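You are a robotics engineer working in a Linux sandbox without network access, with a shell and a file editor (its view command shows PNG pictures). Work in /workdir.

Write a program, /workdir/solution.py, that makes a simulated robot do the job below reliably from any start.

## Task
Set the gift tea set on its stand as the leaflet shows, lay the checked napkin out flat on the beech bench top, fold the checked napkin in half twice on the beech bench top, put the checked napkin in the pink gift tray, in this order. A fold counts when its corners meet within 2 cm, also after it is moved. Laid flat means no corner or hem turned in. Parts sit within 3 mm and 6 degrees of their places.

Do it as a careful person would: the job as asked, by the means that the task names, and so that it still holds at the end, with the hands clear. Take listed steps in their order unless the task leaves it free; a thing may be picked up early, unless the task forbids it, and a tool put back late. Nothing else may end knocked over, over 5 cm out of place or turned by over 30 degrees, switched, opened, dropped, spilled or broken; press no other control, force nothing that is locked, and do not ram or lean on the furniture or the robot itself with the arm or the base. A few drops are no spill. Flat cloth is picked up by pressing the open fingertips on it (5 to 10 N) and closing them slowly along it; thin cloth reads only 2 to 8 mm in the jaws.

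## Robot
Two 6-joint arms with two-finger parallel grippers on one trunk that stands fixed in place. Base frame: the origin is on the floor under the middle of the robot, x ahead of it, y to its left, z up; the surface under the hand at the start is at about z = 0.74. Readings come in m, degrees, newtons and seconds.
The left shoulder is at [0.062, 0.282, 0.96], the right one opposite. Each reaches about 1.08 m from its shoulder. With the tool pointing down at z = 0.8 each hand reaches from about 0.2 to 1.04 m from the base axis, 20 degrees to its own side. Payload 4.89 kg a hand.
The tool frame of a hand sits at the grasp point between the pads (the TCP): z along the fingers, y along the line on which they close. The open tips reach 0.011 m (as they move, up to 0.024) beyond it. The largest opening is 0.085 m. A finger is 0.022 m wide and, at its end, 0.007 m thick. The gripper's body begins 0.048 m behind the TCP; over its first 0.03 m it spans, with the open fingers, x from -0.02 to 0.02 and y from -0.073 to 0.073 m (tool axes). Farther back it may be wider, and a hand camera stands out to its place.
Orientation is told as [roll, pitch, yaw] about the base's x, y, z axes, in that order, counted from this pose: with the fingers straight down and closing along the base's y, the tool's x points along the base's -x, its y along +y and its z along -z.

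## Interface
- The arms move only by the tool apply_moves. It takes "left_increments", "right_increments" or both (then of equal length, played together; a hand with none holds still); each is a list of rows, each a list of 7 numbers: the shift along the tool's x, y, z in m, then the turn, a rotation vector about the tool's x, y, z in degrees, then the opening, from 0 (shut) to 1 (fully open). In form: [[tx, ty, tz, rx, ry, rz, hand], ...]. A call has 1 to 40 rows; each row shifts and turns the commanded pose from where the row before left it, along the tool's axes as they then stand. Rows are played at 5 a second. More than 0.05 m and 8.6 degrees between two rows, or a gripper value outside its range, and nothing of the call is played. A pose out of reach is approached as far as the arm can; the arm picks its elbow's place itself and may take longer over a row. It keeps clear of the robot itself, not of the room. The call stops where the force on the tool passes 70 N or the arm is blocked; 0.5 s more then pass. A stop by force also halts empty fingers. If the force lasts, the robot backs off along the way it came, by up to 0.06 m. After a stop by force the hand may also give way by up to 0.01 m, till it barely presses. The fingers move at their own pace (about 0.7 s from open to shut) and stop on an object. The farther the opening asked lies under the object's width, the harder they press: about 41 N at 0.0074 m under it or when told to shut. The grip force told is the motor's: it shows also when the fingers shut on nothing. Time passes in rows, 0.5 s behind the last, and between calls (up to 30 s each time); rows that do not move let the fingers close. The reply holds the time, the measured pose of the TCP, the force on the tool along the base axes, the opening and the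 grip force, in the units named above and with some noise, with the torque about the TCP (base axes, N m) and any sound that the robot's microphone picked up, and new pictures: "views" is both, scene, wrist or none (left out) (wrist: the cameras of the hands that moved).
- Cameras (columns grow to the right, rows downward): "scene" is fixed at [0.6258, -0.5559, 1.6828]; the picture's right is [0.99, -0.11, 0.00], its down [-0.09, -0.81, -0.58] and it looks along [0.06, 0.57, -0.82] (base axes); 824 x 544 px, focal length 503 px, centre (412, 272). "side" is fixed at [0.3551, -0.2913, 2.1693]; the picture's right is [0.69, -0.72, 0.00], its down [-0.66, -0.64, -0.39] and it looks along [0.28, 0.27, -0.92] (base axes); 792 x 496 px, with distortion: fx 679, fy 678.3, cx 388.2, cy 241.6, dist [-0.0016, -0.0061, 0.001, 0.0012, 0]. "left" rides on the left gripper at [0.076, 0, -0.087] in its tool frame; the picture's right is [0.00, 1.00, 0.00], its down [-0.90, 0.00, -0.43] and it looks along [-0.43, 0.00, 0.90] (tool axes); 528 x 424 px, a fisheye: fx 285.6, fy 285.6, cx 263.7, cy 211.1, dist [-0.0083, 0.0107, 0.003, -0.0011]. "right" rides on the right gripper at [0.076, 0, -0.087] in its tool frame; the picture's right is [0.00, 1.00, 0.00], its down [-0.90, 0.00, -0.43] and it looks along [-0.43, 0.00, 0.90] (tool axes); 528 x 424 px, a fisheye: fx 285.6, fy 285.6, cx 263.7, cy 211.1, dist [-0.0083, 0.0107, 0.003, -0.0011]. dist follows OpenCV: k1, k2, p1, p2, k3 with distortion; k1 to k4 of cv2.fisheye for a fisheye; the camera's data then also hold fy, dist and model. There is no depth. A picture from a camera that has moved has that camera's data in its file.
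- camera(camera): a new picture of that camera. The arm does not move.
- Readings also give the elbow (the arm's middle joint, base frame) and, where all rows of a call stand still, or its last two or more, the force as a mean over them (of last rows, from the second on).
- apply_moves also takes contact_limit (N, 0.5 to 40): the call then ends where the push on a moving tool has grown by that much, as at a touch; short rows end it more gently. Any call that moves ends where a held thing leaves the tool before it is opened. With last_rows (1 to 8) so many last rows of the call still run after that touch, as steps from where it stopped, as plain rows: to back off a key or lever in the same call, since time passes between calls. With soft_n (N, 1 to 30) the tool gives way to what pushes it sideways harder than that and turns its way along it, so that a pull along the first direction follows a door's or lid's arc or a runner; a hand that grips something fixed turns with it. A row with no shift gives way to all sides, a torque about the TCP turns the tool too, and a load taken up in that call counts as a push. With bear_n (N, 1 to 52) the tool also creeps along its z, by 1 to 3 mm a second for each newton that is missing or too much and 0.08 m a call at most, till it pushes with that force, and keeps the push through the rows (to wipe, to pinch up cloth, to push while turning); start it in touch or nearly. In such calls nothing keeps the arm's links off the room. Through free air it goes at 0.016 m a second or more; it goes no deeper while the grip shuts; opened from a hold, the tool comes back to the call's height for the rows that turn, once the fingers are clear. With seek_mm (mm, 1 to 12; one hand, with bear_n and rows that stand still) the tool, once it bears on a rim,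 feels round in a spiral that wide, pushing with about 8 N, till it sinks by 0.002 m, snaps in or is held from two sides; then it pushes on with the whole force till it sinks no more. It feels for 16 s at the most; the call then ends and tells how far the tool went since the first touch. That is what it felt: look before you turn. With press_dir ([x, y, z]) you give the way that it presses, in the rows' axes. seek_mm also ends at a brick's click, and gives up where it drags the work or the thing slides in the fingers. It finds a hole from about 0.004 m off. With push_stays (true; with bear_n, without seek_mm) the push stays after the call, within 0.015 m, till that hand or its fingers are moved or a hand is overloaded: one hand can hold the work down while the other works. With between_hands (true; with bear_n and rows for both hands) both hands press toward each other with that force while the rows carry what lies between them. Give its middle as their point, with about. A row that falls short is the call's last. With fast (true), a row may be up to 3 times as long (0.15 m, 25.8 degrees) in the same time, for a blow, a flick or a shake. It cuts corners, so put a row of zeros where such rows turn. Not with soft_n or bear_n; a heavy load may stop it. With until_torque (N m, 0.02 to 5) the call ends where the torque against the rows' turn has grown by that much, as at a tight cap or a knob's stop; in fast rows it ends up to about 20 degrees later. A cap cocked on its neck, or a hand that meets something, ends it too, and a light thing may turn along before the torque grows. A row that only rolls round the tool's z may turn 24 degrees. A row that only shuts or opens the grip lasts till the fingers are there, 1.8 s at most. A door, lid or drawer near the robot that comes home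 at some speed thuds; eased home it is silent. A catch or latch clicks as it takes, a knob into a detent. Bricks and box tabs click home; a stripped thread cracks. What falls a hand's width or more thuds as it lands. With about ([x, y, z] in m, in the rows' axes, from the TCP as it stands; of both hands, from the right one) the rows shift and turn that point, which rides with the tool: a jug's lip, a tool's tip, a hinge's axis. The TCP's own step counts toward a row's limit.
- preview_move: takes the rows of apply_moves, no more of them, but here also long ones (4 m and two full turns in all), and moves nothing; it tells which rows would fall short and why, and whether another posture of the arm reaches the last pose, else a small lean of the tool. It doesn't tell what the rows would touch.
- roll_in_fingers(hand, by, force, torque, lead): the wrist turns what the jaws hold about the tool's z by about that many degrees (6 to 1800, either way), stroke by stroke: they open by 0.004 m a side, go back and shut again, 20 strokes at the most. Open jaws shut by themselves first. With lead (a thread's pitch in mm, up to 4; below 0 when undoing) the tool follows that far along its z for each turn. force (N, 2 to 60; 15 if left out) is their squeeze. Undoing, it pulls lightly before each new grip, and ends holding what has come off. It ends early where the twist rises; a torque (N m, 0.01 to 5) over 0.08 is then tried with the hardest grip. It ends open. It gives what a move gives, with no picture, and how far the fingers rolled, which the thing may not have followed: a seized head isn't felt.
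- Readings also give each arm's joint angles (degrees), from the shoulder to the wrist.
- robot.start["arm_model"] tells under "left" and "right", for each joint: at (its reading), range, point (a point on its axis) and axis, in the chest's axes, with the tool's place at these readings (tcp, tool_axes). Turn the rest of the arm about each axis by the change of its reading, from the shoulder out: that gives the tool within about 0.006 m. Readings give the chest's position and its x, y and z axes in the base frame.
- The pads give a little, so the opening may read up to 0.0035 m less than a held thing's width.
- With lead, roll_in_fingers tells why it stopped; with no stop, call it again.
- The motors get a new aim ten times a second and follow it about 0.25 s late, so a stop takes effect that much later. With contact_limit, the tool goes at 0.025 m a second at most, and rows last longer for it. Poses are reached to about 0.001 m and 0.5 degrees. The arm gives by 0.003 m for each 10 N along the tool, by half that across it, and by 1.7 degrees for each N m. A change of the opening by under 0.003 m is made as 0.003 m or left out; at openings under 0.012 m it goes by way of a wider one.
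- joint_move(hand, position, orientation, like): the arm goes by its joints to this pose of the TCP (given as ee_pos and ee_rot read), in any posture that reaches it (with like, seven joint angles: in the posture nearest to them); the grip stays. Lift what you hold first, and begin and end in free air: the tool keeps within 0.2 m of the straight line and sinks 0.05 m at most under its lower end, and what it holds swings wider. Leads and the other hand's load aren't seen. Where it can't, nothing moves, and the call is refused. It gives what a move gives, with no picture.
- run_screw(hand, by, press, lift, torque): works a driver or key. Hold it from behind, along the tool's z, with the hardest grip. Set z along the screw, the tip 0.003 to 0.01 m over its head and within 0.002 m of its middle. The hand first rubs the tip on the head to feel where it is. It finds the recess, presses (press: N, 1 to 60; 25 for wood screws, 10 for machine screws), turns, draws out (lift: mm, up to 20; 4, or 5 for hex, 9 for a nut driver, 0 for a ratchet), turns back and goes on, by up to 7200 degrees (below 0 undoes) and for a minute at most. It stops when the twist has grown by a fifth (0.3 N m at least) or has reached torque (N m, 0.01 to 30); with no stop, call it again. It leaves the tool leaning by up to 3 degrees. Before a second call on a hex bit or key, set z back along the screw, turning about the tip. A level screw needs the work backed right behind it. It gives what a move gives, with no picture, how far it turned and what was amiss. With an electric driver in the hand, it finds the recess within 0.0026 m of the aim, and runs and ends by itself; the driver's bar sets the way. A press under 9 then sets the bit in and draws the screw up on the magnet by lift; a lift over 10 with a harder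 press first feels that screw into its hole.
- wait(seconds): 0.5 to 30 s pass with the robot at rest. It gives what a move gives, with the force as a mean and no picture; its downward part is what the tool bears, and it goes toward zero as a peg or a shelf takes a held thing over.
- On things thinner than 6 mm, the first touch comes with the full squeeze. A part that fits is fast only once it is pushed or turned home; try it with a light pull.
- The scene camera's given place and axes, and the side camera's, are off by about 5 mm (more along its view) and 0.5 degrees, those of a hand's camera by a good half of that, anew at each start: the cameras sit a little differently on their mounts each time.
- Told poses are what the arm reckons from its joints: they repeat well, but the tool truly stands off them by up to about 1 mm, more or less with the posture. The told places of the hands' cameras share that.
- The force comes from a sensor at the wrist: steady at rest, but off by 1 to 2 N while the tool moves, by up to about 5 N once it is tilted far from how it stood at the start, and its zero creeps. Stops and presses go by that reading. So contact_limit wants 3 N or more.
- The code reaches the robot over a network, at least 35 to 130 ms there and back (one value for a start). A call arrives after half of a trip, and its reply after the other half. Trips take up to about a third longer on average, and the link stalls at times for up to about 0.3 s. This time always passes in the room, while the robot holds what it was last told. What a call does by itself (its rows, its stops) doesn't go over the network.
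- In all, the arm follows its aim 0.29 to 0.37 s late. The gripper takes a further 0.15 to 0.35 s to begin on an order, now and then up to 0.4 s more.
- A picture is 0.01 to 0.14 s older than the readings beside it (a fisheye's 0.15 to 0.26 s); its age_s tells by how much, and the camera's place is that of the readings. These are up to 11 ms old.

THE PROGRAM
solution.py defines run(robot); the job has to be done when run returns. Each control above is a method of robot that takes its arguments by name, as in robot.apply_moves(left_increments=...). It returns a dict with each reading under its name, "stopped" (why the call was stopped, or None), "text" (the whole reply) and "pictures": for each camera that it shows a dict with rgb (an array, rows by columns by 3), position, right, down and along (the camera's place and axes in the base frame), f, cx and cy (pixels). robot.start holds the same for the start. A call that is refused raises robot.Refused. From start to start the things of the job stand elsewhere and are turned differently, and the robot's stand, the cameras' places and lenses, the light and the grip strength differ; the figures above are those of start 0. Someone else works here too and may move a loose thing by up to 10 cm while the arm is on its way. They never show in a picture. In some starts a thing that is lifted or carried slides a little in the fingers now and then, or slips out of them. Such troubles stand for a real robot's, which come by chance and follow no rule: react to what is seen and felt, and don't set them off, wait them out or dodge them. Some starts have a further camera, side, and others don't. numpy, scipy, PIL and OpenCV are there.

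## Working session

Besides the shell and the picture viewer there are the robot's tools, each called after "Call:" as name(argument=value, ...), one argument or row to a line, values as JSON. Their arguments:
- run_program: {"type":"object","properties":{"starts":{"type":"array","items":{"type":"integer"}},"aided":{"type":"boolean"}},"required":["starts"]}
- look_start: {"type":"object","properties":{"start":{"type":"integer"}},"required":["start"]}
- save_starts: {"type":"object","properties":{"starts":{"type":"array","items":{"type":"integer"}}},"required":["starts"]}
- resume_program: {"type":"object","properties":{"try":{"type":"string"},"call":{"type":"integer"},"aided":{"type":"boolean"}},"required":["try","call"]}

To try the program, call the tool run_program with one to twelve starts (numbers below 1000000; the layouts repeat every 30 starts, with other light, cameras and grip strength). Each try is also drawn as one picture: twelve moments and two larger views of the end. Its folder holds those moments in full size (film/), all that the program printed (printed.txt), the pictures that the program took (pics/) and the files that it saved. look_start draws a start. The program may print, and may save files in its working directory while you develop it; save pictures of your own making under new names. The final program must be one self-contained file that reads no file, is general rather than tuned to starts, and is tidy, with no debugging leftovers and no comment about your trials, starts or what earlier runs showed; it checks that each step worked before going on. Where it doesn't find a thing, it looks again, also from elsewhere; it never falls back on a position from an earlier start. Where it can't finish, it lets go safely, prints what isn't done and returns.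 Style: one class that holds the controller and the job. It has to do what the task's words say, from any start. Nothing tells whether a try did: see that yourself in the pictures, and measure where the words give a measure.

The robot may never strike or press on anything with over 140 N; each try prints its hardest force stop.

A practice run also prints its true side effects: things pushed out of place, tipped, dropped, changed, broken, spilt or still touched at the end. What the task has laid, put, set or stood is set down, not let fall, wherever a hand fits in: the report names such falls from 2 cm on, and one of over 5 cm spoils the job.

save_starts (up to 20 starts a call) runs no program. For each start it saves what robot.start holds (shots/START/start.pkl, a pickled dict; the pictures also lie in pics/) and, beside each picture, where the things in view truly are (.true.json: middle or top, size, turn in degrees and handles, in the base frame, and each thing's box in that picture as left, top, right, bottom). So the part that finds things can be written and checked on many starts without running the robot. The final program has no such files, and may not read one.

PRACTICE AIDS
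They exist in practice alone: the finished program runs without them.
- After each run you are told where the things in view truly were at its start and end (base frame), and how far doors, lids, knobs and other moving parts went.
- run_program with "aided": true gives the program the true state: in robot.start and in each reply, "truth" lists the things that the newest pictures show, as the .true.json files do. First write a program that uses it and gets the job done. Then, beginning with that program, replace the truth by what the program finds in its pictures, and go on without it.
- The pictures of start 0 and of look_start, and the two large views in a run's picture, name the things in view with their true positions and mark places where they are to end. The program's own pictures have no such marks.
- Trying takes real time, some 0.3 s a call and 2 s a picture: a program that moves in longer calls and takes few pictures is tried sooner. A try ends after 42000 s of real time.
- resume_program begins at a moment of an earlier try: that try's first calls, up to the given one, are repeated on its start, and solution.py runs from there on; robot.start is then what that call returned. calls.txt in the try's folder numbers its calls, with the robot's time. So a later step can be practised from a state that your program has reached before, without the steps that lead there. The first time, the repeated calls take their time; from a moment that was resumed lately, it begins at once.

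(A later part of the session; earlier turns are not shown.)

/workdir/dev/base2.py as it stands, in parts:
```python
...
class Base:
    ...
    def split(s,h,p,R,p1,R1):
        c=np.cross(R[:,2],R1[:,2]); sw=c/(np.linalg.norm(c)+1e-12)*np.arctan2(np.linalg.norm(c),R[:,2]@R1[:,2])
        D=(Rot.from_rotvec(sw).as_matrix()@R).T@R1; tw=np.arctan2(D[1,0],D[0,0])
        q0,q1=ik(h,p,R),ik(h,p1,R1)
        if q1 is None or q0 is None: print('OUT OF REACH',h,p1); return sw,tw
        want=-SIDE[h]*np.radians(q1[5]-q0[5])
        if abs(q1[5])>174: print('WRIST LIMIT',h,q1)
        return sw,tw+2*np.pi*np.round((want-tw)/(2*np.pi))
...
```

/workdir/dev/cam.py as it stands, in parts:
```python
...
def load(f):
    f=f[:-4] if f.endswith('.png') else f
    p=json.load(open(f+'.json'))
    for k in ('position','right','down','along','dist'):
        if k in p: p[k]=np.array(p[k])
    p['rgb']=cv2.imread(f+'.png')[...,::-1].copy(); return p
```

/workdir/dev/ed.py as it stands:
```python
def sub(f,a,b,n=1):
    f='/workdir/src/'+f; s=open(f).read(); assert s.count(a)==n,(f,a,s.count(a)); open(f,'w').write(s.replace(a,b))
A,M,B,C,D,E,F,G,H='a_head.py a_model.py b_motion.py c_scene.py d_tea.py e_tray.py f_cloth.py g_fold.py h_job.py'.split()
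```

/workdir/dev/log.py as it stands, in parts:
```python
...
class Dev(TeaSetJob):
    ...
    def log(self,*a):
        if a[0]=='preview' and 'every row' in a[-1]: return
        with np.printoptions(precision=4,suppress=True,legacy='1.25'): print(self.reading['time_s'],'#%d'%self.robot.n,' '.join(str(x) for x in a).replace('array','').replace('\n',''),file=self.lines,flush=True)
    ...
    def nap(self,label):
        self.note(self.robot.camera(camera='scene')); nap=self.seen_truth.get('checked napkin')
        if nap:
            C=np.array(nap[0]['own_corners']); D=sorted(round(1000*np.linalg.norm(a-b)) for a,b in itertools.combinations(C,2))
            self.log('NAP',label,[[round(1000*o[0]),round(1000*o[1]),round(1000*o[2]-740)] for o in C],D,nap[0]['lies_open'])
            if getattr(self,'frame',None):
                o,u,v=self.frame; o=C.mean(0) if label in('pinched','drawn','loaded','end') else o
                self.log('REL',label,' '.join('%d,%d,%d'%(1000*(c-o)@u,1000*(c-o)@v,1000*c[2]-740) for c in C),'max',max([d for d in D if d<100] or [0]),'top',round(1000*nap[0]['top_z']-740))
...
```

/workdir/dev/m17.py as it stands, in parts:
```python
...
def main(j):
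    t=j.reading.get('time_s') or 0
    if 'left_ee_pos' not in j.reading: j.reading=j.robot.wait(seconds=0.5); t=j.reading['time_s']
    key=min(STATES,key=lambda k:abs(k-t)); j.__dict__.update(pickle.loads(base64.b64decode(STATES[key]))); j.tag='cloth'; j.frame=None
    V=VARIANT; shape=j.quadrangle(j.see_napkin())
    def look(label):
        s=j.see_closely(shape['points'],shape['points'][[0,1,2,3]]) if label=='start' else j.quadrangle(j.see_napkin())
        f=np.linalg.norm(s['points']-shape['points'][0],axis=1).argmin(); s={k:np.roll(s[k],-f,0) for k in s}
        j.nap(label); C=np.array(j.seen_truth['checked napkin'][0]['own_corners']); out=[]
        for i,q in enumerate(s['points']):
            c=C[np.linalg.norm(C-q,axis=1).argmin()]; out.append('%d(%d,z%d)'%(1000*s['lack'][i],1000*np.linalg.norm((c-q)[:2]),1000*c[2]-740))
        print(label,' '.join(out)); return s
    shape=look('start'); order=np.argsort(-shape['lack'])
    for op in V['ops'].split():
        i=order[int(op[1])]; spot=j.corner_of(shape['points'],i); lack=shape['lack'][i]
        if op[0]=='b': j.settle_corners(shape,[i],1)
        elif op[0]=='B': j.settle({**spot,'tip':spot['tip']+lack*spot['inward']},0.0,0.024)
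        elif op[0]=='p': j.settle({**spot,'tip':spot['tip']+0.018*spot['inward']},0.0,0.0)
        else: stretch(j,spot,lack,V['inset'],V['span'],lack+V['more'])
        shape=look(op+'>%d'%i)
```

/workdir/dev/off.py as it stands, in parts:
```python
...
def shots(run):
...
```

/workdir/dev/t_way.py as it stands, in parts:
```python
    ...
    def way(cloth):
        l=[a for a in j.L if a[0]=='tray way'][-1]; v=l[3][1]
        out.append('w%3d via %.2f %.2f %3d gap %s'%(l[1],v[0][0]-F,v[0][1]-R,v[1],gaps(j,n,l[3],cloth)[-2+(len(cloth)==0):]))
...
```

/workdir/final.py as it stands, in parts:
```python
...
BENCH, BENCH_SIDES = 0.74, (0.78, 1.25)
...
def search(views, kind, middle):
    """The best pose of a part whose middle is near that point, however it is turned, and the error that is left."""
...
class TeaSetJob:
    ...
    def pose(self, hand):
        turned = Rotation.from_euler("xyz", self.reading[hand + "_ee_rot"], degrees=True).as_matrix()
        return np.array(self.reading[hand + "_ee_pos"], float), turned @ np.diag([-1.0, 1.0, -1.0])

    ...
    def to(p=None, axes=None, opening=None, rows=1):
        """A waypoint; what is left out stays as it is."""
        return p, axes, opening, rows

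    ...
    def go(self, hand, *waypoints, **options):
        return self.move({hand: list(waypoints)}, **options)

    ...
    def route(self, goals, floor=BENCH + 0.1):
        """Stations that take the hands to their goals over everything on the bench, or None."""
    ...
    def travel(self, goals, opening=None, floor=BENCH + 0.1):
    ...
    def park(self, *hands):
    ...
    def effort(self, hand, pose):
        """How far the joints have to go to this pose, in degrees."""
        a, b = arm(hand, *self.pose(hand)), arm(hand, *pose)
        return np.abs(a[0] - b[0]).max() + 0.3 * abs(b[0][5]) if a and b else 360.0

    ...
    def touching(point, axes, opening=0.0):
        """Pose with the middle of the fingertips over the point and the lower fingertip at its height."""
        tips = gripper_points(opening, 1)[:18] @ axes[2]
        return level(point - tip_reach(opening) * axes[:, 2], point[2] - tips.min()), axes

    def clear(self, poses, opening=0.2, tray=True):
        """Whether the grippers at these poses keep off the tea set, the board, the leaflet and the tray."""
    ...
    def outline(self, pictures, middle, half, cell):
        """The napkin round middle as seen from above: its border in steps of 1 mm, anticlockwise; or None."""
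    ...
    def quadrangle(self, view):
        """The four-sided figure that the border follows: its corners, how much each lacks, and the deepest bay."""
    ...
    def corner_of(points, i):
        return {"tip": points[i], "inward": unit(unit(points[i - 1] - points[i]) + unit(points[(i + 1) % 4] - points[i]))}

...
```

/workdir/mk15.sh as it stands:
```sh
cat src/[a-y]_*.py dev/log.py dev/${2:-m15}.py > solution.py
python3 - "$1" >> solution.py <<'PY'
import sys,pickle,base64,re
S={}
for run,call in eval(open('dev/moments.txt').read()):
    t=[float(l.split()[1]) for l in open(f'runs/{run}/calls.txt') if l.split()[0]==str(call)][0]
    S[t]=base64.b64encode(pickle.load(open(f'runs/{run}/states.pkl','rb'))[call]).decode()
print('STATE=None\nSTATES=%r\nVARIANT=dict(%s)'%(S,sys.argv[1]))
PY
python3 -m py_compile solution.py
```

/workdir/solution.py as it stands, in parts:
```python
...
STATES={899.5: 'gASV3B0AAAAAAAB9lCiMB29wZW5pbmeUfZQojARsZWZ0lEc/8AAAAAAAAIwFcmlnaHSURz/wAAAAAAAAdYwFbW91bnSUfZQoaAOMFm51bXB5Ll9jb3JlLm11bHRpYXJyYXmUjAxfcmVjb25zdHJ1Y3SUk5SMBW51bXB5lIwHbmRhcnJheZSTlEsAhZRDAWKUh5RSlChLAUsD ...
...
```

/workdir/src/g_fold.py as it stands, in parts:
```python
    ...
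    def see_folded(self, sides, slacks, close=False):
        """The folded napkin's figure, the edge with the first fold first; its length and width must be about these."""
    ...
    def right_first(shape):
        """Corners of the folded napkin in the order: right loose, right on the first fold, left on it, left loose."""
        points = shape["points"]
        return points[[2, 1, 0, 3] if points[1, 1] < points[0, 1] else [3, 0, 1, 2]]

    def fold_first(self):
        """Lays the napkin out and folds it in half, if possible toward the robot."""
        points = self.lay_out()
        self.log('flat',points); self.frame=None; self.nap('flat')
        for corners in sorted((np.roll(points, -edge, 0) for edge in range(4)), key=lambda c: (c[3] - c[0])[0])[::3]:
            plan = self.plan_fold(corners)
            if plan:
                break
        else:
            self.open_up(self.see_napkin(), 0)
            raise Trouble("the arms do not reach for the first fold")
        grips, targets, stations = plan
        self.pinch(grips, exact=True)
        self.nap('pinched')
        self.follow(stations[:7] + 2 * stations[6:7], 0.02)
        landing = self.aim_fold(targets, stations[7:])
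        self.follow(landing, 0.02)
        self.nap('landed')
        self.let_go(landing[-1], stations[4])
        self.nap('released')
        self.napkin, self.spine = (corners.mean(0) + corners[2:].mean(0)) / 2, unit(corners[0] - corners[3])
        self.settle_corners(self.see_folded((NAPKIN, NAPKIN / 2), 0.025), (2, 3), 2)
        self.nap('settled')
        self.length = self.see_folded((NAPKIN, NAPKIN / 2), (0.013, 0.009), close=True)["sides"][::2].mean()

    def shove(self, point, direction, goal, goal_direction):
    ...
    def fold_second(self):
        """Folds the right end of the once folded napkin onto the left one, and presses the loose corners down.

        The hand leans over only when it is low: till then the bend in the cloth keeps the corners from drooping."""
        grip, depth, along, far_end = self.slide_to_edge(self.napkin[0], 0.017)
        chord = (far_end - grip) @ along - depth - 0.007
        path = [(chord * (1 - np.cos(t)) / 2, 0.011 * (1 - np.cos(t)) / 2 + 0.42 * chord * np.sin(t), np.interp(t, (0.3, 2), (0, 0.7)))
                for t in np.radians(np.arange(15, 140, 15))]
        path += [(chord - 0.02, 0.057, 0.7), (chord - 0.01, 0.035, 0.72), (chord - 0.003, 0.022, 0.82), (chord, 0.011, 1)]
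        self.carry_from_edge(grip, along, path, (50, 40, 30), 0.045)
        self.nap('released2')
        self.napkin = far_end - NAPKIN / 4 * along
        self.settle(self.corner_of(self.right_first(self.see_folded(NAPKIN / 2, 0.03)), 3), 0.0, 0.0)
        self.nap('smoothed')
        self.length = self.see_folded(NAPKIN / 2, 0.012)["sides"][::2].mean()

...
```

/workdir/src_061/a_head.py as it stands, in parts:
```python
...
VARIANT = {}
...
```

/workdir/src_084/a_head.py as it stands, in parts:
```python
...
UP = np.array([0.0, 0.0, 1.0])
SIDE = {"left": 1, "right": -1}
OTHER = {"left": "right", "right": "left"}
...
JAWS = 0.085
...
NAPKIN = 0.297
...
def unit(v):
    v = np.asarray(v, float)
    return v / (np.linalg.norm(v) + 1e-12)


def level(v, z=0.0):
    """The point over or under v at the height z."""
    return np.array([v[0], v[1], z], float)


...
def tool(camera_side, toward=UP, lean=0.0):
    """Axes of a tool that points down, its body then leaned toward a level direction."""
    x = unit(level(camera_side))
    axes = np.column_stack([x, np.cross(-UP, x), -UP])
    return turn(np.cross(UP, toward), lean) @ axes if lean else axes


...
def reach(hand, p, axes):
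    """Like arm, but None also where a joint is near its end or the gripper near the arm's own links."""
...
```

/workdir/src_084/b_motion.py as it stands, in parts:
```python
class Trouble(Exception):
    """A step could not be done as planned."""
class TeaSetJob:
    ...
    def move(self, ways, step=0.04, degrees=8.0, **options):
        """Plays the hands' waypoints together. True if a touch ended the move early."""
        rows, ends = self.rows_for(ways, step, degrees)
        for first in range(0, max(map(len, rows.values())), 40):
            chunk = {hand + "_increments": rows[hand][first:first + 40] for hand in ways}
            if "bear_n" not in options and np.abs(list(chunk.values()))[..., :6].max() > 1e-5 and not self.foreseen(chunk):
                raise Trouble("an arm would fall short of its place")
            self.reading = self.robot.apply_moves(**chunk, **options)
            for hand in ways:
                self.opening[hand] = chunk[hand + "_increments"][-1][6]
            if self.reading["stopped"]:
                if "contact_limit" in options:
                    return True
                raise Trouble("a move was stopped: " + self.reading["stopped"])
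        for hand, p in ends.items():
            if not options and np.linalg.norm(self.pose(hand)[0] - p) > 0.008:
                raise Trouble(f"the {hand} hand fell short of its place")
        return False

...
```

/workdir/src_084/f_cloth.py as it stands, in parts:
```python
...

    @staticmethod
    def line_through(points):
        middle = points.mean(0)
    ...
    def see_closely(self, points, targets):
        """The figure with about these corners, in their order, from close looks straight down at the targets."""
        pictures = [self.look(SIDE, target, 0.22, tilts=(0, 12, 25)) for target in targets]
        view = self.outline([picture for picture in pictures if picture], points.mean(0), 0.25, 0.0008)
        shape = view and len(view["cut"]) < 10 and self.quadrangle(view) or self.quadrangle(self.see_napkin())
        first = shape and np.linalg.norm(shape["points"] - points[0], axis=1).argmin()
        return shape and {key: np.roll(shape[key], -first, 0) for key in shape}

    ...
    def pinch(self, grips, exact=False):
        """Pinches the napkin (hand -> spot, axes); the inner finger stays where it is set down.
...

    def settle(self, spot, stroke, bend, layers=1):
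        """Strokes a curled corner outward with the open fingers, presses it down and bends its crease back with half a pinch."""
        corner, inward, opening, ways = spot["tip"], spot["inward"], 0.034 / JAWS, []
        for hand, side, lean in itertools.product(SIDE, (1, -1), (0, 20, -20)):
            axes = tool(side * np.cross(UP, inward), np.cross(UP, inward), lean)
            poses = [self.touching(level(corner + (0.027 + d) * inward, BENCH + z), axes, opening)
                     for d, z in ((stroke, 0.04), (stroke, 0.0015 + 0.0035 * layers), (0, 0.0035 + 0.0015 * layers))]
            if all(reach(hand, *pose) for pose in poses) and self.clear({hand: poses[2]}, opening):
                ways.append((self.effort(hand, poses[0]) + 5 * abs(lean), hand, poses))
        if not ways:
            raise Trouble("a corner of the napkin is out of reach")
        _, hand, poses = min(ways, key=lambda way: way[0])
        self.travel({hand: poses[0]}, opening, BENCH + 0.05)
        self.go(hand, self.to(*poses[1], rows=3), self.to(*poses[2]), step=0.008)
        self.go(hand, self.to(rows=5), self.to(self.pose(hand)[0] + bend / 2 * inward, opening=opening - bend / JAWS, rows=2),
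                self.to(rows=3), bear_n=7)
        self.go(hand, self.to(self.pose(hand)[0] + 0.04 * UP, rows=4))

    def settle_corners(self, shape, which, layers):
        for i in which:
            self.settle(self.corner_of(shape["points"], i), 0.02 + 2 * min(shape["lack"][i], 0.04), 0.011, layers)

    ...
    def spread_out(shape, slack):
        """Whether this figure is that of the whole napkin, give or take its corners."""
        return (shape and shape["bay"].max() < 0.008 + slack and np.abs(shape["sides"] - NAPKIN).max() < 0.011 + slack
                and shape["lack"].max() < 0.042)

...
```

View /workdir/v/e.png

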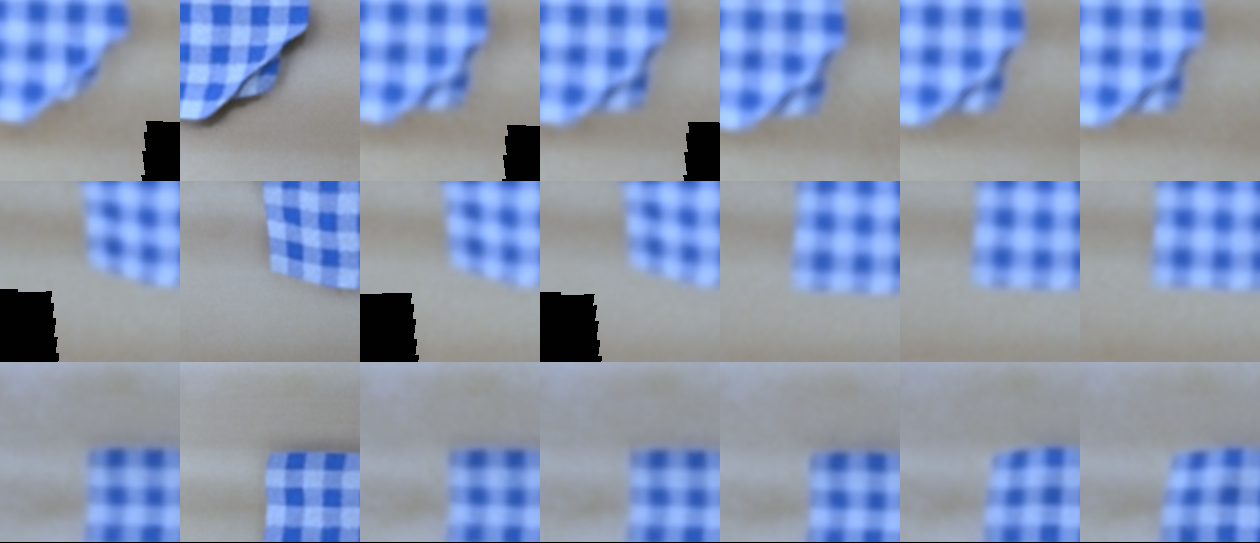

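```bash
cd /workdir; grep -A14 "preview" runs/097_start117/log.txt | cut -c1-420 | tail -22; grep -n "def route" -B2 -A62 src/b_motion.py | cut -d- -f2-; sed -i "s/lack+V\['more'\])/lack+V['more'],V.get('force',5))/" dev/m17.py; sh mk15.sh "ops='s0 s0 s0',inset=0.007,span=0.048,more=0.003,force=8" m17
```

```text
669.4 #89 preview [23] move left hand would fall short: row 20 (row 20: the arm would meet the other arm; short by 0.04 m and 0.0 degrees; no clear posture reaches the last pose from here; it does with the tool turned by [15.0, 0.0, 0.0] degrees about the base axes)
669.4 #89 Traceback (most recent call last):  File "solution.py", line 2081, in run    try: main(j)         ~~~~^^^  File "solution.py", line 2112, in main    else: stretch(j,spot,lack,V['inset'],V['span'],lack+V['more'])          ~~~~~~~^^^^^^^^^^^^^^^^^^^^^^^^^^^^^^^^^^^^^^^^^^^^^^^^^  File "solution.py", line 2091, in stretch    j.travel({hand:poses[0]},opening,BENCH+0.05); j.go(hand,j.to(*poses[1],rows=3),step=0.
        return p + max(0.0, floor - lowest) * UP, axes

134:    def route(self, goals, floor=BENCH + 0.1):
        """Stations that take the hands to their goals over everything on the bench, or None."""
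        start = {hand: self.pose(hand) for hand in goals}
        lifted, above = ({hand: self.aloft(poses[hand], floor) for hand in goals} for poses in (start, goals))
        rest = {hand: np.array([0.5, 0.3 * SIDE[hand], floor + 0.1]) for hand in goals}
        resting = [{hand: (rest[hand], tool(poses[hand][1][:, 0])) for hand in goals} for poses in (lifted, above)]
        for start, first in itertools.product(([lifted], [lifted, *resting]), (None, *goals)[:2 * len(goals) - 1]):
            stations = start + ([{**start[-1], first: above[first]}] if first else []) + [above, goals]
            if self.passable(stations):
                return stations
        return None

    def rehearse(self, stations):
        """False if the robot would fall short on its way through these stations, as far as one preview can tell."""
        way = self.route(stations[0])
        for step in (0.06, 0.09, 0.13, 0.2, 1.0) if way else ():
            rows, _ = self.rows_for({hand: [self.to(*station[hand]) for station in way + stations[1:]] for hand in way[0]}, step, 200 * step)
            if max(map(len, rows.values())) <= 40:
                return self.foreseen({hand + "_increments": rows[hand] for hand in rows})
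        return True

    def travel(self, goals, opening=None, floor=BENCH + 0.1):
        stations = self.route(goals, floor)
        if stations is None:
            self.park(*(OTHER[hand] for hand in goals))
            stations = self.route(goals, floor)
        if stations is None:
            raise Trouble("no free way for the arm")
        self.move({hand: [self.to(*station[hand], opening if i else None) for i, station in enumerate(stations)]
                   + [self.to(rows=2)] for hand in goals})

    def ways_aside(self, hand):
        """A free way that takes the hand to its resting place beside the work, or None; and the plainest way there."""
        place, now = np.array([0.45, 0.47 * SIDE[hand], 1.0]), self.pose(hand)
        start = self.aloft(now, BENCH + 0.07)
        upright = tool(start[1][:, 0])
        goals = [(place, tool(side)) for side in (upright[:, 0], heading(180), heading(90 * SIDE[hand]))]
        detours = [[], [(start[0] + 0.03 * UP, upright)], [(np.array([0.6, start[0][1] + 0.1 * SIDE[hand], 0.93]), upright)]]
        ways = [[start, *detour, goal] for detour in detours for goal in goals]
        return next((way for way in ways if self.passable([{hand: pose} for pose in [now, *way]])), None), ways[4]

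    def park(self, *hands):
        for hand in (hand for hand in hands if not self.holding(hand)):
            way, blind = self.ways_aside(hand)
            if np.linalg.norm(self.pose(hand)[0] - blind[-1][0]) > 0.01:
                other = None if way else self.ways_aside(OTHER[hand])[0]
                if other and not self.holding(OTHER[hand]):
                    self.go(OTHER[hand], *(self.to(*pose) for pose in other))
                    way = self.ways_aside(hand)[0]
                try:
                    self.go(hand, *(self.to(*pose) for pose in way or blind))
                except Trouble:
                    self.swing_to(hand, blind[-1][0])

    def swing_to(self, hand, place):
        """Raises the empty hand, and leaves it to the robot to find a way from there to this place."""
        p, axes = self.aloft(self.pose(hand), BENCH + 0.14)
        try:
            self.go(hand, self.to(p))
        except Trouble:
            self.go(hand, self.to(p, tool(axes[:, 0])), contact_limit=10)
        try:
            self.reading = self.robot.joint_move(hand=hand, position=place.tolist(), orientation=[0, 0, 0], like=self.robot.start[hand + "_joint angles"])
```

Call:
resume_program(
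  try="077_start117",
  call=251,
  aided=true,
)

```text
start 117: the program ran to its end; ended at 626 s after 60 calls; force stops 0; side effects: ts tray was pushed out of place; picture: runs/098_start117/film.png
truly, at the start (base frame, m): tea set stand middle [0.408, 0.178, 0.747], turned -90.0 degrees; gift teapot middle [0.626, 0.315, 0.777], turned 117.0 degrees; coiled teapot lid middle [0.602, 0.193, 0.759], turned -90.0 degrees; gift teacup middle [0.487, 0.215, 0.756], turned -168.0 degrees; gift teacup middle [0.564, 0.24, 0.764], turned 144.0 degrees; gift teacup middle [0.653, 0.205, 0.757], turned -101.0 degrees; gift teacup middle [0.532, 0.148, 0.764], turned -123.0 degrees; checked napkin middle [0.472, -0.029, 0.757], its own corners [[0.416, -0.048, 0.741], [0.518, -0.054, 0.743], [0.573, -0.01, 0.741], [0.384, 0.059, 0.741]], 29% lying open; beech bench top top [0.68, 0.145, 0.74], turned -90.0 degrees; tray top [0.428, -0.291, 0.744], turned -84.0 degrees; pink gift tray middle [0.428, -0.291, 0.751], turned -84.0 degrees; board of tea things middle [0.57, 0.245, 0.746], turned -90.0 degrees; tea set leaflet middle [0.864, 0.136, 0.873], turned -75.0 degrees
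truly, at the end (base frame, m): tea set stand middle [0.408, 0.178, 0.747], turned -90.0 degrees; gift teapot middle [0.433, 0.174, 0.774], turned -90.0 degrees; coiled teapot lid middle [0.433, 0.179, 0.8], turned -165.0 degrees; gift teacup middle [0.376, 0.249, 0.761], turned -91.0 degrees; gift teacup middle [0.376, 0.153, 0.761], turned -90.0 degrees; gift teacup middle [0.375, 0.105, 0.761], turned -91.0 degrees; gift teacup middle [0.376, 0.201, 0.761], turned -91.0 degrees; checked napkin middle [0.554, -0.138, 0.741], its own corners [[0.408, 0.013, 0.742], [0.409, -0.276, 0.746], [0.692, -0.285, 0.741], [0.703, 0.004, 0.741]], 99% lying open; beech bench top top [0.68, 0.145, 0.74], turned -90.0 degrees; tray top [0.904, -0.345, 0.744], turned -90.0 degrees; board of tea things middle [0.57, 0.245, 0.746], turned -90.0 degrees
start 0(2,z2) 4(3,z6) 11(10,z1) 23(22,z1)
s0>3 0(2,z2) 3(4,z6) 12(9,z1) 10(7,z1)
s0>3 0(1,z2) 3(3,z6) 12(8,z1) 2(3,z1)
s0>3 1(2,z2) 3(4,z6) 11(8,z1) 3(1,z1)
```

```bash
cd /workdir; cat > dev/t_raw.py <<'E'
exec(open('dev/off.py').read())
import re
R=[]
for d in sorted(sum((glob.glob(f'runs/{r}_start*') for r in sys.argv[1:]),[])):
    if d.endswith('109'): continue
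    L=open(d+'/log.txt').read().splitlines(); todo=[]; ns=0
    for n,l in enumerate(L):
        if ' gap ' in l: ns+=1
        if ' area ' in l and ' shot ' in L[n-1]:
            nx=[x for x in L[n+1:n+14] if ' close ' in x or ' area ' in x]
            if len(nx)>1 and 'NAP close' in nx[1]:
                x=np.array(re.findall(r'-?\d\.\d*',nx[0].split(' close ')[1]),float)
                todo.append((int(L[n-1].split()[3]),np.array(eval(re.search(r'(\[\[.*?\]\])',nx[1])[1]))/1000+[0,0,BENCH],x[:12].reshape(4,3),x[12:16],ns))
    if not todo: continue
    j,P=shots(d[5:]); S=pickle.load(open(d+'/states.pkl','rb')); st=pickle.loads(S[max(S)]); j.front,j.right_edge=st['front'],st['right_edge']
    for k,C2,Q2,lack2,ns in todo[:3]:
        T=P[k]['truth']['checked napkin'][0]; C=np.array(T['own_corners']); s=j.quadrangle(j.outline([P[k]],np.array(T['centre']),0.36,0.00125)); Q=s['points']
        for i in range(4):
            t=np.linalg.norm(C-Q[i],axis=1).argmin(); i2=np.linalg.norm(Q2-C2[t],axis=1).argmin()
            R.append((Q[i,0]>Q[:,0].mean(),1000*s['lack'][i],1000*(C[t]-Q[i])@j.corner_of(Q,i)['inward'],1000*C[t,2]-740,1000*lack2[i2],1000*(C2[t]-Q2[i2])@j.corner_of(Q2,i2)['inward'],1000*C2[t,2]-740))
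for far in (1,0):
    print('far' if far else 'near',' ; '.join('%d(%d,z%d)>%d(%d,z%d)'%r[1:] for r in sorted(R,key=lambda r:-r[1]) if r[0]==far and r[1]>6))
E
OMP_NUM_THREADS=1 python3 dev/t_raw.py 077 084
```

```text
far 24(37,z15)>14(13,z2) ; 23(23,z7)>16(20,z1) ; 22(25,z9)>14(11,z1) ; 22(21,z1)>23(20,z1) ; 22(32,z15)>12(12,z4) ; 21(26,z15)>16(11,z6) ; 21(23,z10)>14(21,z1) ; 21(27,z16)>14(14,z1) ; 20(31,z11)>7(6,z6) ; 20(32,z16)>13(12,z3) ; 20(37,z1)>20(38,z1) ; 20(15,z1)>19(18,z1) ; 20(19,z9)>16(11,z1) ; 19(31,z10)>7(5,z8) ; 19(20,z11)>22(22,z4) ; 19(34,z1)>20(35,z1) ; 19(30,z1)>20(33,z1) ; 18(32,z11)>7(8,z7) ; 18(31,z1)>20(34,z1) ; 18(29,z17)>11(13,z8) ; 18(19,z1)>19(29,z1) ; 17(20,z1)>13(10,z1) ; 17(22,z12)>10(8,z1) ; 17(32,z1)>19(35,z1) ; 17(15,z10)>27(29,z11) ; 15(17,z10)>13(11,z5) ; 14(15,z11)>20(15,z4) ; 14(14,z3)>17(24,z1) ; 12(14,z8)>7(8,z5) ; 12(13,z8)>12(8,z4) ; 11(8,z1)>12(9,z1) ; 11(6,z2)>13(9,z1) ; 10(11,z8)>6(6,z7) ; 9(14,z13)>13(12,z8) ; 9(12,z10)>6(5,z9) ; 8(8,z1)>9(8,z1) ; 8(11,z11)>7(6,z6) ; 7(4,z1)>7(4,z1) ; 7(5,z1)>13(10,z1) ; 7(9,z12)>8(11,z6) ; 7(2,z1)>11(6,z1) ; 7(11,z11)>10(6,z1) ; 7(4,z1)>9(7,z1) ; 7(5,z1)>7(4,z1) ; 7(4,z2)>11(7,z1) ; 7(6,z4)>10(8,z3) ; 7(6,z3)>11(8,z2) ; 6(7,z10)>10(8,z4) ; 6(5,z3)>5(4,z1) ; 6(13,z13)>12(8,z2) ; 6(4,z5)>8(7,z4) ; 6(8,z3)>11(10,z2) ; 6(6,z4)>11(11,z2) ; 6(1,z1)>9(4,z1) ; 6(3,z1)>12(7,z1)
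near 52(17,z1)>13(16,z1) ; 21(45,z10)>6(9,z7) ; 20(35,z9)>7(9,z8) ; 20(38,z9)>8(10,z10) ; 19(31,z12)>14(14,z12) ; 19(32,z11)>8(7,z7) ; 19(27,z15)>7(5,z9) ; 19(23,z14)>16(16,z6) ; 17(29,z14)>5(5,z9) ; 16(22,z14)>13(15,z3) ; 15(16,z5)>12(13,z2) ; 15(14,z5)>12(13,z1) ; 15(16,z8)>16(15,z11) ; 13(10,z1)>12(10,z1) ; 12(9,z2)>7(8,z2) ; 12(16,z15)>10(16,z15) ; 11(12,z7)>12(13,z7) ; 11(9,z4)>11(8,z4) ; 10(14,z15)>15(14,z15) ; 10(10,z8)>8(6,z8) ; 10(8,z3)>9(7,z3) ; 9(6,z1)>9(11,z1) ; 9(9,z12)>8(11,z12) ; 9(8,z1)>8(7,z1) ; 9(7,z3)>9(7,z3) ; 9(10,z1)>9(9,z1) ; 9(7,z1)>7(6,z1) ; 8(5,z4)>7(7,z4) ; 8(8,z2)>8(8,z2) ; 8(10,z13)>13(13,z14) ; 8(10,z12)>12(11,z12) ; 8(5,z1)>7(6,z1) ; 8(5,z1)>7(4,z1) ; 8(10,z4)>7(10,z4) ; 7(8,z1)>7(7,z1) ; 7(6,z7)>8(6,z7) ; 7(11,z10)>10(7,z10) ; 7(5,z1)>7(5,z1) ; 7(6,z1)>7(5,z1) ; 7(4,z1)>6(5,z1) ; 6(2,z1)>1(0,z1) ; 6(8,z9)>8(7,z9) ; 6(7,z1)>7(8,z1) ; 6(7,z4)>5(5,z4) ; 6(4,z1)>6(3,z1) ; 6(9,z11)>6(10,z12) ; 6(5,z6)>3(3,z6) ; 6(3,z1)>6(4,z1)
```

```bash
cd /workdir; grep -n "class Trouble" -A3 src/a_head.py; python3 - <<'E'
exec(open('dev/ed.py').read())
s=open('src/f_cloth.py').read()
a=s.index('    def settle(self'); b=s.index('    @staticmethod\n    def spread_out')
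s=s[:a]+'''    def press_corner(self, spot, inset, span, pull, stroke=0.0, layers=1):
        """Strokes outward to a corner with the fingers that far open, till the outer one is inset from it, and presses there.

        The inner finger then holds the cloth while the outer one pulls the corner outward, or below zero pushes it in."""
        corner, inward, opening, ways = spot["tip"], spot["inward"], span / JAWS, []
        for hand, side, lean in itertools.product(SIDE, (1, -1), (0, 20, -20)):
            axes = tool(side * np.cross(UP, inward), np.cross(UP, inward), lean)
            poses = [self.touching(level(corner + (inset + span / 2 + d) * inward, BENCH + z), axes, opening) for d, z in
                     ((stroke, 0.04), (stroke, 0.0015 + 0.0035 * layers), (0, 0.0035 + 0.0015 * layers), (-pull / 2, 0))]
            if all(reach(hand, *pose) for pose in poses) and self.clear({hand: poses[2 + (pull > 0)]}, opening + max(pull, 0) / JAWS):
                ways.append((self.effort(hand, poses[0]) + 5 * abs(lean), hand, poses))
        if not ways:
            raise Blocked("a corner of the napkin is out of reach")
        _, hand, poses = min(ways, key=lambda way: way[0])
        self.travel({hand: poses[0]}, opening, BENCH + 0.05)
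        self.go(hand, self.to(*poses[1], rows=3), self.to(*poses[2]), step=0.008)
        self.go(hand, self.to(rows=5), self.to(self.pose(hand)[0] - pull / 2 * inward, opening=opening + pull / JAWS, rows=3 + int(np.sign(pull))),
                self.to(rows=3), bear_n=7.5)
        self.go(hand, self.to(self.pose(hand)[0] + 0.04 * UP, rows=4))

    def uncurl(self, shape, i, layers=1):
        """Strokes a corner out that curls up, and bends its crease back with half a pinch."""
        self.log('uncurl',i,shape['lack'][i])
        stroke = 0.02 + 2 * np.clip(shape["lack"][i], 0.016 * (layers - 1), 0.04)
        self.press_corner(self.corner_of(shape["points"], i), 0.01, 0.034, -0.011, stroke, layers)

    def stretch(self, shape, i):
        """Pulls the hump out of a corner, if a hand has room there."""
        self.log('stretch',i,shape['lack'][i])
        lack = float(shape["lack"][i])
        with contextlib.suppress(Blocked):
            self.press_corner(self.corner_of(shape["points"], i), lack + 0.007, 0.046, min(lack + 0.002, 0.03))

    @staticmethod
    def corner_of(points, i):
        return {"tip": points[i], "inward": unit(unit(points[i - 1] - points[i]) + unit(points[(i + 1) % 4] - points[i]))}

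    def flatten(self, shape, slack):
        """Smooths the corners of the spread napkin. Returns them once none is turned in; None if one stays so."""
        curled, humped = shape["lack"] > 0.009, np.zeros(4, bool)
        for attempt in range(5):
            for i in np.flatnonzero(curled | humped):
                (self.uncurl if curled[i] else self.stretch)(shape, i)
            before, shape = shape["lack"], self.see_closely(shape["points"], shape["points"])
            if not self.spread_out(shape, slack + 0.003):
                break
            self.log('close',shape['points'],shape['lack'],shape['sides']); self.nap('close')
            if shape["lack"].max() < min(0.008 + 0.002 * attempt, 0.013) + slack / 2:
                return shape["points"]
            curled, humped = humped & (shape["lack"] > np.maximum(before - 0.002, 0.009)), shape["lack"] > 0.0065
            if (shape["lack"][curled] > 0.017).any():
                break
        return None

'''+s[b:]
open('src/f_cloth.py','w').write(s)
sub(G,'''        self.settle_corners(self.see_folded((NAPKIN, NAPKIN / 2), 0.025), (2, 3), 2)
        self.nap('settled')
        self.length = self.see_folded((NAPKIN, NAPKIN / 2), (0.013, 0.009), close=True)["sides"][::2].mean()
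''','''        self.smooth_fold()

    def smooth_fold(self):
        """Smooths the loose corners of the once folded napkin and makes sure that its edges meet."""
        shape = self.see_folded((NAPKIN, NAPKIN / 2), 0.025)
        for i in (2, 3):
            self.uncurl(shape, i, layers=2)
        self.nap('settled')
        shape = self.see_folded((NAPKIN, NAPKIN / 2), (0.013, 0.009), close=True)
        for i in (2, 3):
            if shape["lack"][i] > 0.0065:
                self.stretch(shape, i)
        self.nap('stretched')
        self.length = shape["sides"][::2].mean()
''')
sub(G,"self.settle(self.corner_of(self.right_first(self.see_folded(NAPKIN / 2, 0.03)), 3), 0.0, 0.0)","self.press_corner(self.corner_of(self.right_first(self.see_folded(NAPKIN / 2, 0.03)), 3), 0.01, 0.034, 0.0)")
sub(B,'raise Trouble("an arm would fall short of its place")','raise Blocked("an arm would fall short of its place")')
sub(B,'''    def travel(self, goals, opening=None, floor=BENCH + 0.1):
        stations = self.route(goals, floor)
        if stations is None:
            self.park(*(OTHER[hand] for hand in goals))
            stations = self.route(goals, floor)
        if stations is None:
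            raise Trouble("no free way for the arm")
''','''    def travel(self, goals, opening=None, floor=BENCH + 0.1):
        """Takes the hands to their goals; the other hand is parked if it is in the way."""
        try:
            self.take_route(goals, opening, floor)
        except Blocked:
            self.park(*(OTHER[hand] for hand in goals))
            self.take_route(goals, opening, floor)

    def take_route(self, goals, opening, floor):
        stations = self.route(goals, floor)
        if stations is None:
            raise Blocked("no free way for the arm")
''')
E
cat dev/m12.py dev/m7.py; grep -n "settle" src/*.py dev/t_flow.py
```

```text
def main(j):
    j.survey(); j.tag='cloth'
    j.succeeds(j.pack_napkin,'napkin'); j.succeeds(j.return_tray,'tray'); j.nap('end'); j.park(*SIDE)
TIME_LIMIT=1500
def main(j):
    if not STATE: return j.run()
    j.tag='cloth'; j.leniency=0; j.length=getattr(j,'length',None) or 0.1485
    for s in globals().get('VARIANT',{}).get('steps',['pack_napkin','return_tray']): getattr(j,s)()
    j.nap('end')
src/d_tea.py:185:        """Poses at a free spot from which a part settles more nearly upright: for each lean all its turns, and its cost."""
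src/g_fold.py:103:        self.nap('settled')
```

```bash
cd /workdir; grep -n "Trouble" src/a_*.py; sed -n 38,56p src/a_head.py; sed -n 1,32p src/b_motion.py; cat dev/t_flow.py | head -60
```

```text
UNROLL = {"left": 0.0185, "right": 0.023}

# Sideways shifts for looking again, and the seconds after which to give up.
SHIFTS = (0.0, 0.07, -0.07)
TIME_LIMIT = 5000


def unit(v):
    v = np.asarray(v, float)
    return v / (np.linalg.norm(v) + 1e-12)


def level(v, z=0.0):
    """The point over or under v at the height z."""
    return np.array([v[0], v[1], z], float)


def heading(degrees):
    return np.array([np.cos(np.radians(degrees)), np.sin(np.radians(degrees)), 0.0])
class Trouble(Exception):
    """A step could not be done as planned."""


class TeaSetJob:
    """Controller of the two arms and the job that they do."""

    def __init__(self, robot):
        self.robot = robot
        self.reading = robot.start
        self.opening = {hand: 1.0 for hand in SIDE}
        self.mount = {hand: CAMERA for hand in SIDE}
        self.balance = {hand: np.ones(3, np.float32) for hand in SIDE}
        self.front = self.right_edge = self.leaflet = self.stand = self.board = None
        self.tray = self.tray_home = self.napkin = self.heap = None
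        self.lane = self.beyond = self.spine = self.length = None
        self.peeling, self.leniency = False, 0.0
        self.loose, self.placed, self.failed, self.play = [], {}, [], PLAY

    # ------------------------------------------------------------------ motion

    def pose(self, hand):
        turned = Rotation.from_euler("xyz", self.reading[hand + "_ee_rot"], degrees=True).as_matrix()
        return np.array(self.reading[hand + "_ee_pos"], float), turned @ np.diag([-1.0, 1.0, -1.0])

    def width(self, hand):
        return self.reading[hand + "_opening"]

    def holding(self, hand):
        return self.opening[hand] < 0.05 and self.width(hand) > 0.0007

    def force(self, hand):
exec(open('dev/t_way.py').read().split('def true_leaf')[0])
def f(n):
    j=layout(n); F,R=j.front,j.right_edge; j.make_room(); j.reading['time_s']=j.robot.r['time_s']=0; S={'c':np.array([F+0.2+j.beyond,j.lane,BENCH+0.002]),'h':np.array([0.1485,0.1485])}
    def view(*a,**k):
        c,h=S['c'],S['h']; P=[c+[u*h[0],v*h[1],0] for u,v in ((-1,-1),(1,-1),(1,1),(-1,1))]
        for p in P: p[1]=max(p[1],R)
        b=np.vstack([np.linspace(a,e,int(1000*np.linalg.norm(a-e)),endpoint=False) for a,e in zip(P,P[1:]+P[:1])]); j.napkin=level(b.mean(0),BENCH)
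        return {'border':b,'area':4*h[0]*h[1],'middle':j.napkin,'cut':[]}
    j.see_napkin=view; j.outline=view; j.nap=lambda *a:0; j.shoot=lambda h:1
    let_go,shove,carry=j.let_go,j.shove,j.carry_from_edge
    def lg(*a):
        let_go(*a)
        if S['h'][0]>0.1: S['h'][0]/=2; S['c'][0]-=S['h'][0]
    def sh(p,d,g,gd): shove(p,d,g,gd); S['c'][:2]+=(g-p)[:2]
    def ca(*a):
        carry(*a)
        if S['h'][1]>0.1: S['h'][1]/=2; S['c'][1]+=S['h'][1]
        else: S['c'][:2]=j.tray[0][:2]
    j.let_go,j.shove,j.carry_from_edge=lg,sh,ca
    ok=j.succeeds(j.pack_napkin,'x'); j.return_tray()
    return '%d %s %s'%(n,ok,[a[1:] if a[0][0]!='T' else a for a in j.L if a[0][0]=='T' or a[0] in('turning','plan')])
if __name__=='__main__':
  with Pool(2) as pool:
    R=list(pool.imap(f,range(30))); import collections; print(collections.Counter(r.split(' ',1)[1][:200] for r in R)); print([r[:1500] for r in R if 'TROUBLE' in r][:3])
```

```bash
cd /workdir; python3 - <<'E'
exec(open('dev/ed.py').read())
sub(B,'''    """A step could not be done as planned."""
''','''    """A step could not be done as planned."""


class Blocked(Trouble):
    """An arm has no way to its place."""
''')
sub(F,'''        self.go(hand, self.to(rows=5), self.to(self.pose(hand)[0] - pull / 2 * inward, opening=opening + pull / JAWS, rows=3 + int(np.sign(pull))),
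                self.to(rows=3), bear_n=7.5)
''','''        pulled = self.to(self.pose(hand)[0] - pull / 2 * inward, opening=opening + pull / JAWS, rows=2 + int(pull / 0.012))
        self.go(hand, self.to(rows=5), pulled, self.to(rows=3), bear_n=7.5)
''')
E
cat > dev/m18.py <<'E'
def main(j):
    t=j.reading.get('time_s') or 0
    if 'left_ee_pos' not in j.reading: j.reading=j.robot.wait(seconds=0.5); t=j.reading['time_s']
    key=min(STATES,key=lambda k:abs(k-t)); j.__dict__.update(pickle.loads(base64.b64decode(STATES[key]))); j.tag='cloth'; j.frame=None
    try:
        for s in VARIANT['steps'].split(): getattr(j,s)()
    finally:
        for l in open('log.txt'):
            if any(k in l for k in ('REL',' folded','NAP close','NAP se','NAP st','NAP released ','uncurl','stretch ','TROUBLE')): print(l.split(' ',2)[2].strip()[:110])
E
sh mk15.sh "steps='fold_first fold_second'" m18; OMP_NUM_THREADS=1 nohup python3 dev/t_flow.py > /tmp/flow.txt 2>&1 &
```

```text
(no output)
```

Call:
resume_program(
  try="077_start117",
  call=251,
  aided=true,
)

```text
start 117: the program ran to its end; ended at 738 s after 146 calls; force stops 0; side effects: ts tray was pushed out of place; picture: runs/099_start117/film.png
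truly, at the start (base frame, m): tea set stand middle [0.408, 0.178, 0.747], turned -90.0 degrees; gift teapot middle [0.626, 0.315, 0.777], turned 117.0 degrees; coiled teapot lid middle [0.602, 0.193, 0.759], turned -90.0 degrees; gift teacup middle [0.487, 0.215, 0.756], turned -168.0 degrees; gift teacup middle [0.564, 0.24, 0.764], turned 144.0 degrees; gift teacup middle [0.653, 0.205, 0.757], turned -101.0 degrees; gift teacup middle [0.532, 0.148, 0.764], turned -123.0 degrees; checked napkin middle [0.472, -0.029, 0.757], its own corners [[0.416, -0.048, 0.741], [0.518, -0.054, 0.743], [0.573, -0.01, 0.741], [0.384, 0.059, 0.741]], 29% lying open; beech bench top top [0.68, 0.145, 0.74], turned -90.0 degrees; tray top [0.428, -0.291, 0.744], turned -84.0 degrees; pink gift tray middle [0.428, -0.291, 0.751], turned -84.0 degrees; board of tea things middle [0.57, 0.245, 0.746], turned -90.0 degrees; tea set leaflet middle [0.864, 0.136, 0.873], turned -75.0 degrees
truly, at the end (base frame, m): tea set stand middle [0.408, 0.178, 0.747], turned -90.0 degrees; gift teapot middle [0.433, 0.174, 0.774], turned -90.0 degrees; coiled teapot lid middle [0.433, 0.179, 0.8], turned -165.0 degrees; gift teacup middle [0.376, 0.249, 0.761], turned -91.0 degrees; gift teacup middle [0.376, 0.153, 0.761], turned -90.0 degrees; gift teacup middle [0.375, 0.105, 0.761], turned -91.0 degrees; gift teacup middle [0.376, 0.201, 0.761], turned -91.0 degrees; checked napkin middle [0.642, -0.137, 0.742], its own corners [[0.662, 0.012, 0.748], [0.7, -0.263, 0.753], [0.749, -0.261, 0.741], [0.696, 0.014, 0.741]], 55% lying open; beech bench top top [0.68, 0.145, 0.74], turned -90.0 degrees; tray top [0.904, -0.345, 0.744], turned -90.0 degrees; pink gift tray middle [0.904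, -0.345, 0.751], turned -90.0 degrees; board of tea things middle [0.57, 0.245, 0.746], turned -90.0 degrees; tea set leaflet middle [0.864, 0.136, 0.873], turned -75.0 degrees
uncurl 2 0.012286341000403132
uncurl 3 0.022800781489092963
NAP close [[425, 30, 2], [425, -258, 6], [708, -268, 1], [703, 1, 1]] [269, 280, 283, 288, 380, 411] 0.97
stretch 2 0.013517191324513579
stretch 3 0.0251218323205237
NAP close [[427, 28, 2], [426, -259, 6], [718, -277, 1], [714, 10, 1]] [287, 287, 288, 293, 394, 422] 0.98
stretch 3 0.012883220954672253
NAP close [[429, 30, 2], [428, -258, 6], [718, -277, 1], [722, 17, 1]] [288, 291, 293, 294, 403, 422] 0.99
NAP released [[659, 12, 5], [699, -263, 12], [756, -266, 1], [698, 19, 1]] [40, 58, 278, 282, 291, 294] 0.56
folded (([0.2991, 0.1633, 0.2926, 0.1617]), ([0.0028, 0.0011, 0.0004, 0.0053]), ([0.0017, 0.0017, 0.0017, 0.00
uncurl 2 0.0003940016963708257
uncurl 3 0.00530185148148936
NAP settled [[662, 12, 8], [700, -263, 13], [749, -261, 1], [696, 14, 1]] [35, 50, 277, 278, 280, 287] 0.55
folded (([0.2999, 0.1628, 0.2935, 0.162 ]), ([0.0039, 0.0014, 0.0098, 0.0103]), ([0.003, 0.003, 0.003, 0.003])
Trouble("the napkin's edges do not meet")
```

```bash
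cut -c1-1500 /tmp/flow.txt
```

```text
Counter({"True [(0, [('right', 0, 45), ('left', 0, 45)]), (-72, 50, 1), (-72, 43, 1)]": 9, "True [(60, [('right', 0, 52), ('left', 0, 52)]), (-72, 50, 1), (-72, 43, 1)]": 3, "True [(15, [('right', 0, 47), ('left', 0, 45)]), (-72, 50, 1), (-72, 43, 1)]": 3, "True [(56, [('right', 0, 32), ('left', 0, 52)]), (-72, 50, 1), (-72, 43, 1)]": 2, "True [(30, [('right', 0, 47), ('left', 0, 47)]), (-72, 50, 1), (-72, 43, 1)]": 2, "True [(45, [('right', 0, 52), ('left', 0, 47)]), (-72, 50, 1), (-72, 43, 1)]": 2, "True [(56, [('right', 0, 43), ('left', 0, 45)]), (-72, 50, 1), (-72, 43, 1)]": 1, "True [(30, [('right', 0, 45), ('left', 0, 52)]), (-72, 50, 1), (-72, 43, 1)]": 1, "True [(106, [('right', 0, 20), ('left', 0, 43)]), (-72, 50, 1), (-72, 43, 1)]": 1, "True [(97, [('right', 0, 43), ('left', 0, 35)]), (-72, 50, 1), (-72, 43, 1)]": 1, "True [(30, [('right', 0, 52), ('left', 0, 45)]), (-72, 50, 1), (-72, 43, 1)]": 1, "True [(71, [('right', 0, 43), ('left', 0, 47)]), (-72, 50, 1), (-72, 43, 1)]": 1, "True [(15, [('right', 0, 45), ('left', 0, 47)]), (-72, 50, 1), (-72, 43, 1)]": 1, "True [(45, [('right', 0, 47), ('left', 0, 52)]), (-72, 50, 1), (-72, 43, 1)]": 1, "True [(86, [('right', 0, 43), ('left', 0, 52)]), (-72, 50, 1), (-72, 43, 1)]": 1})
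[]
```

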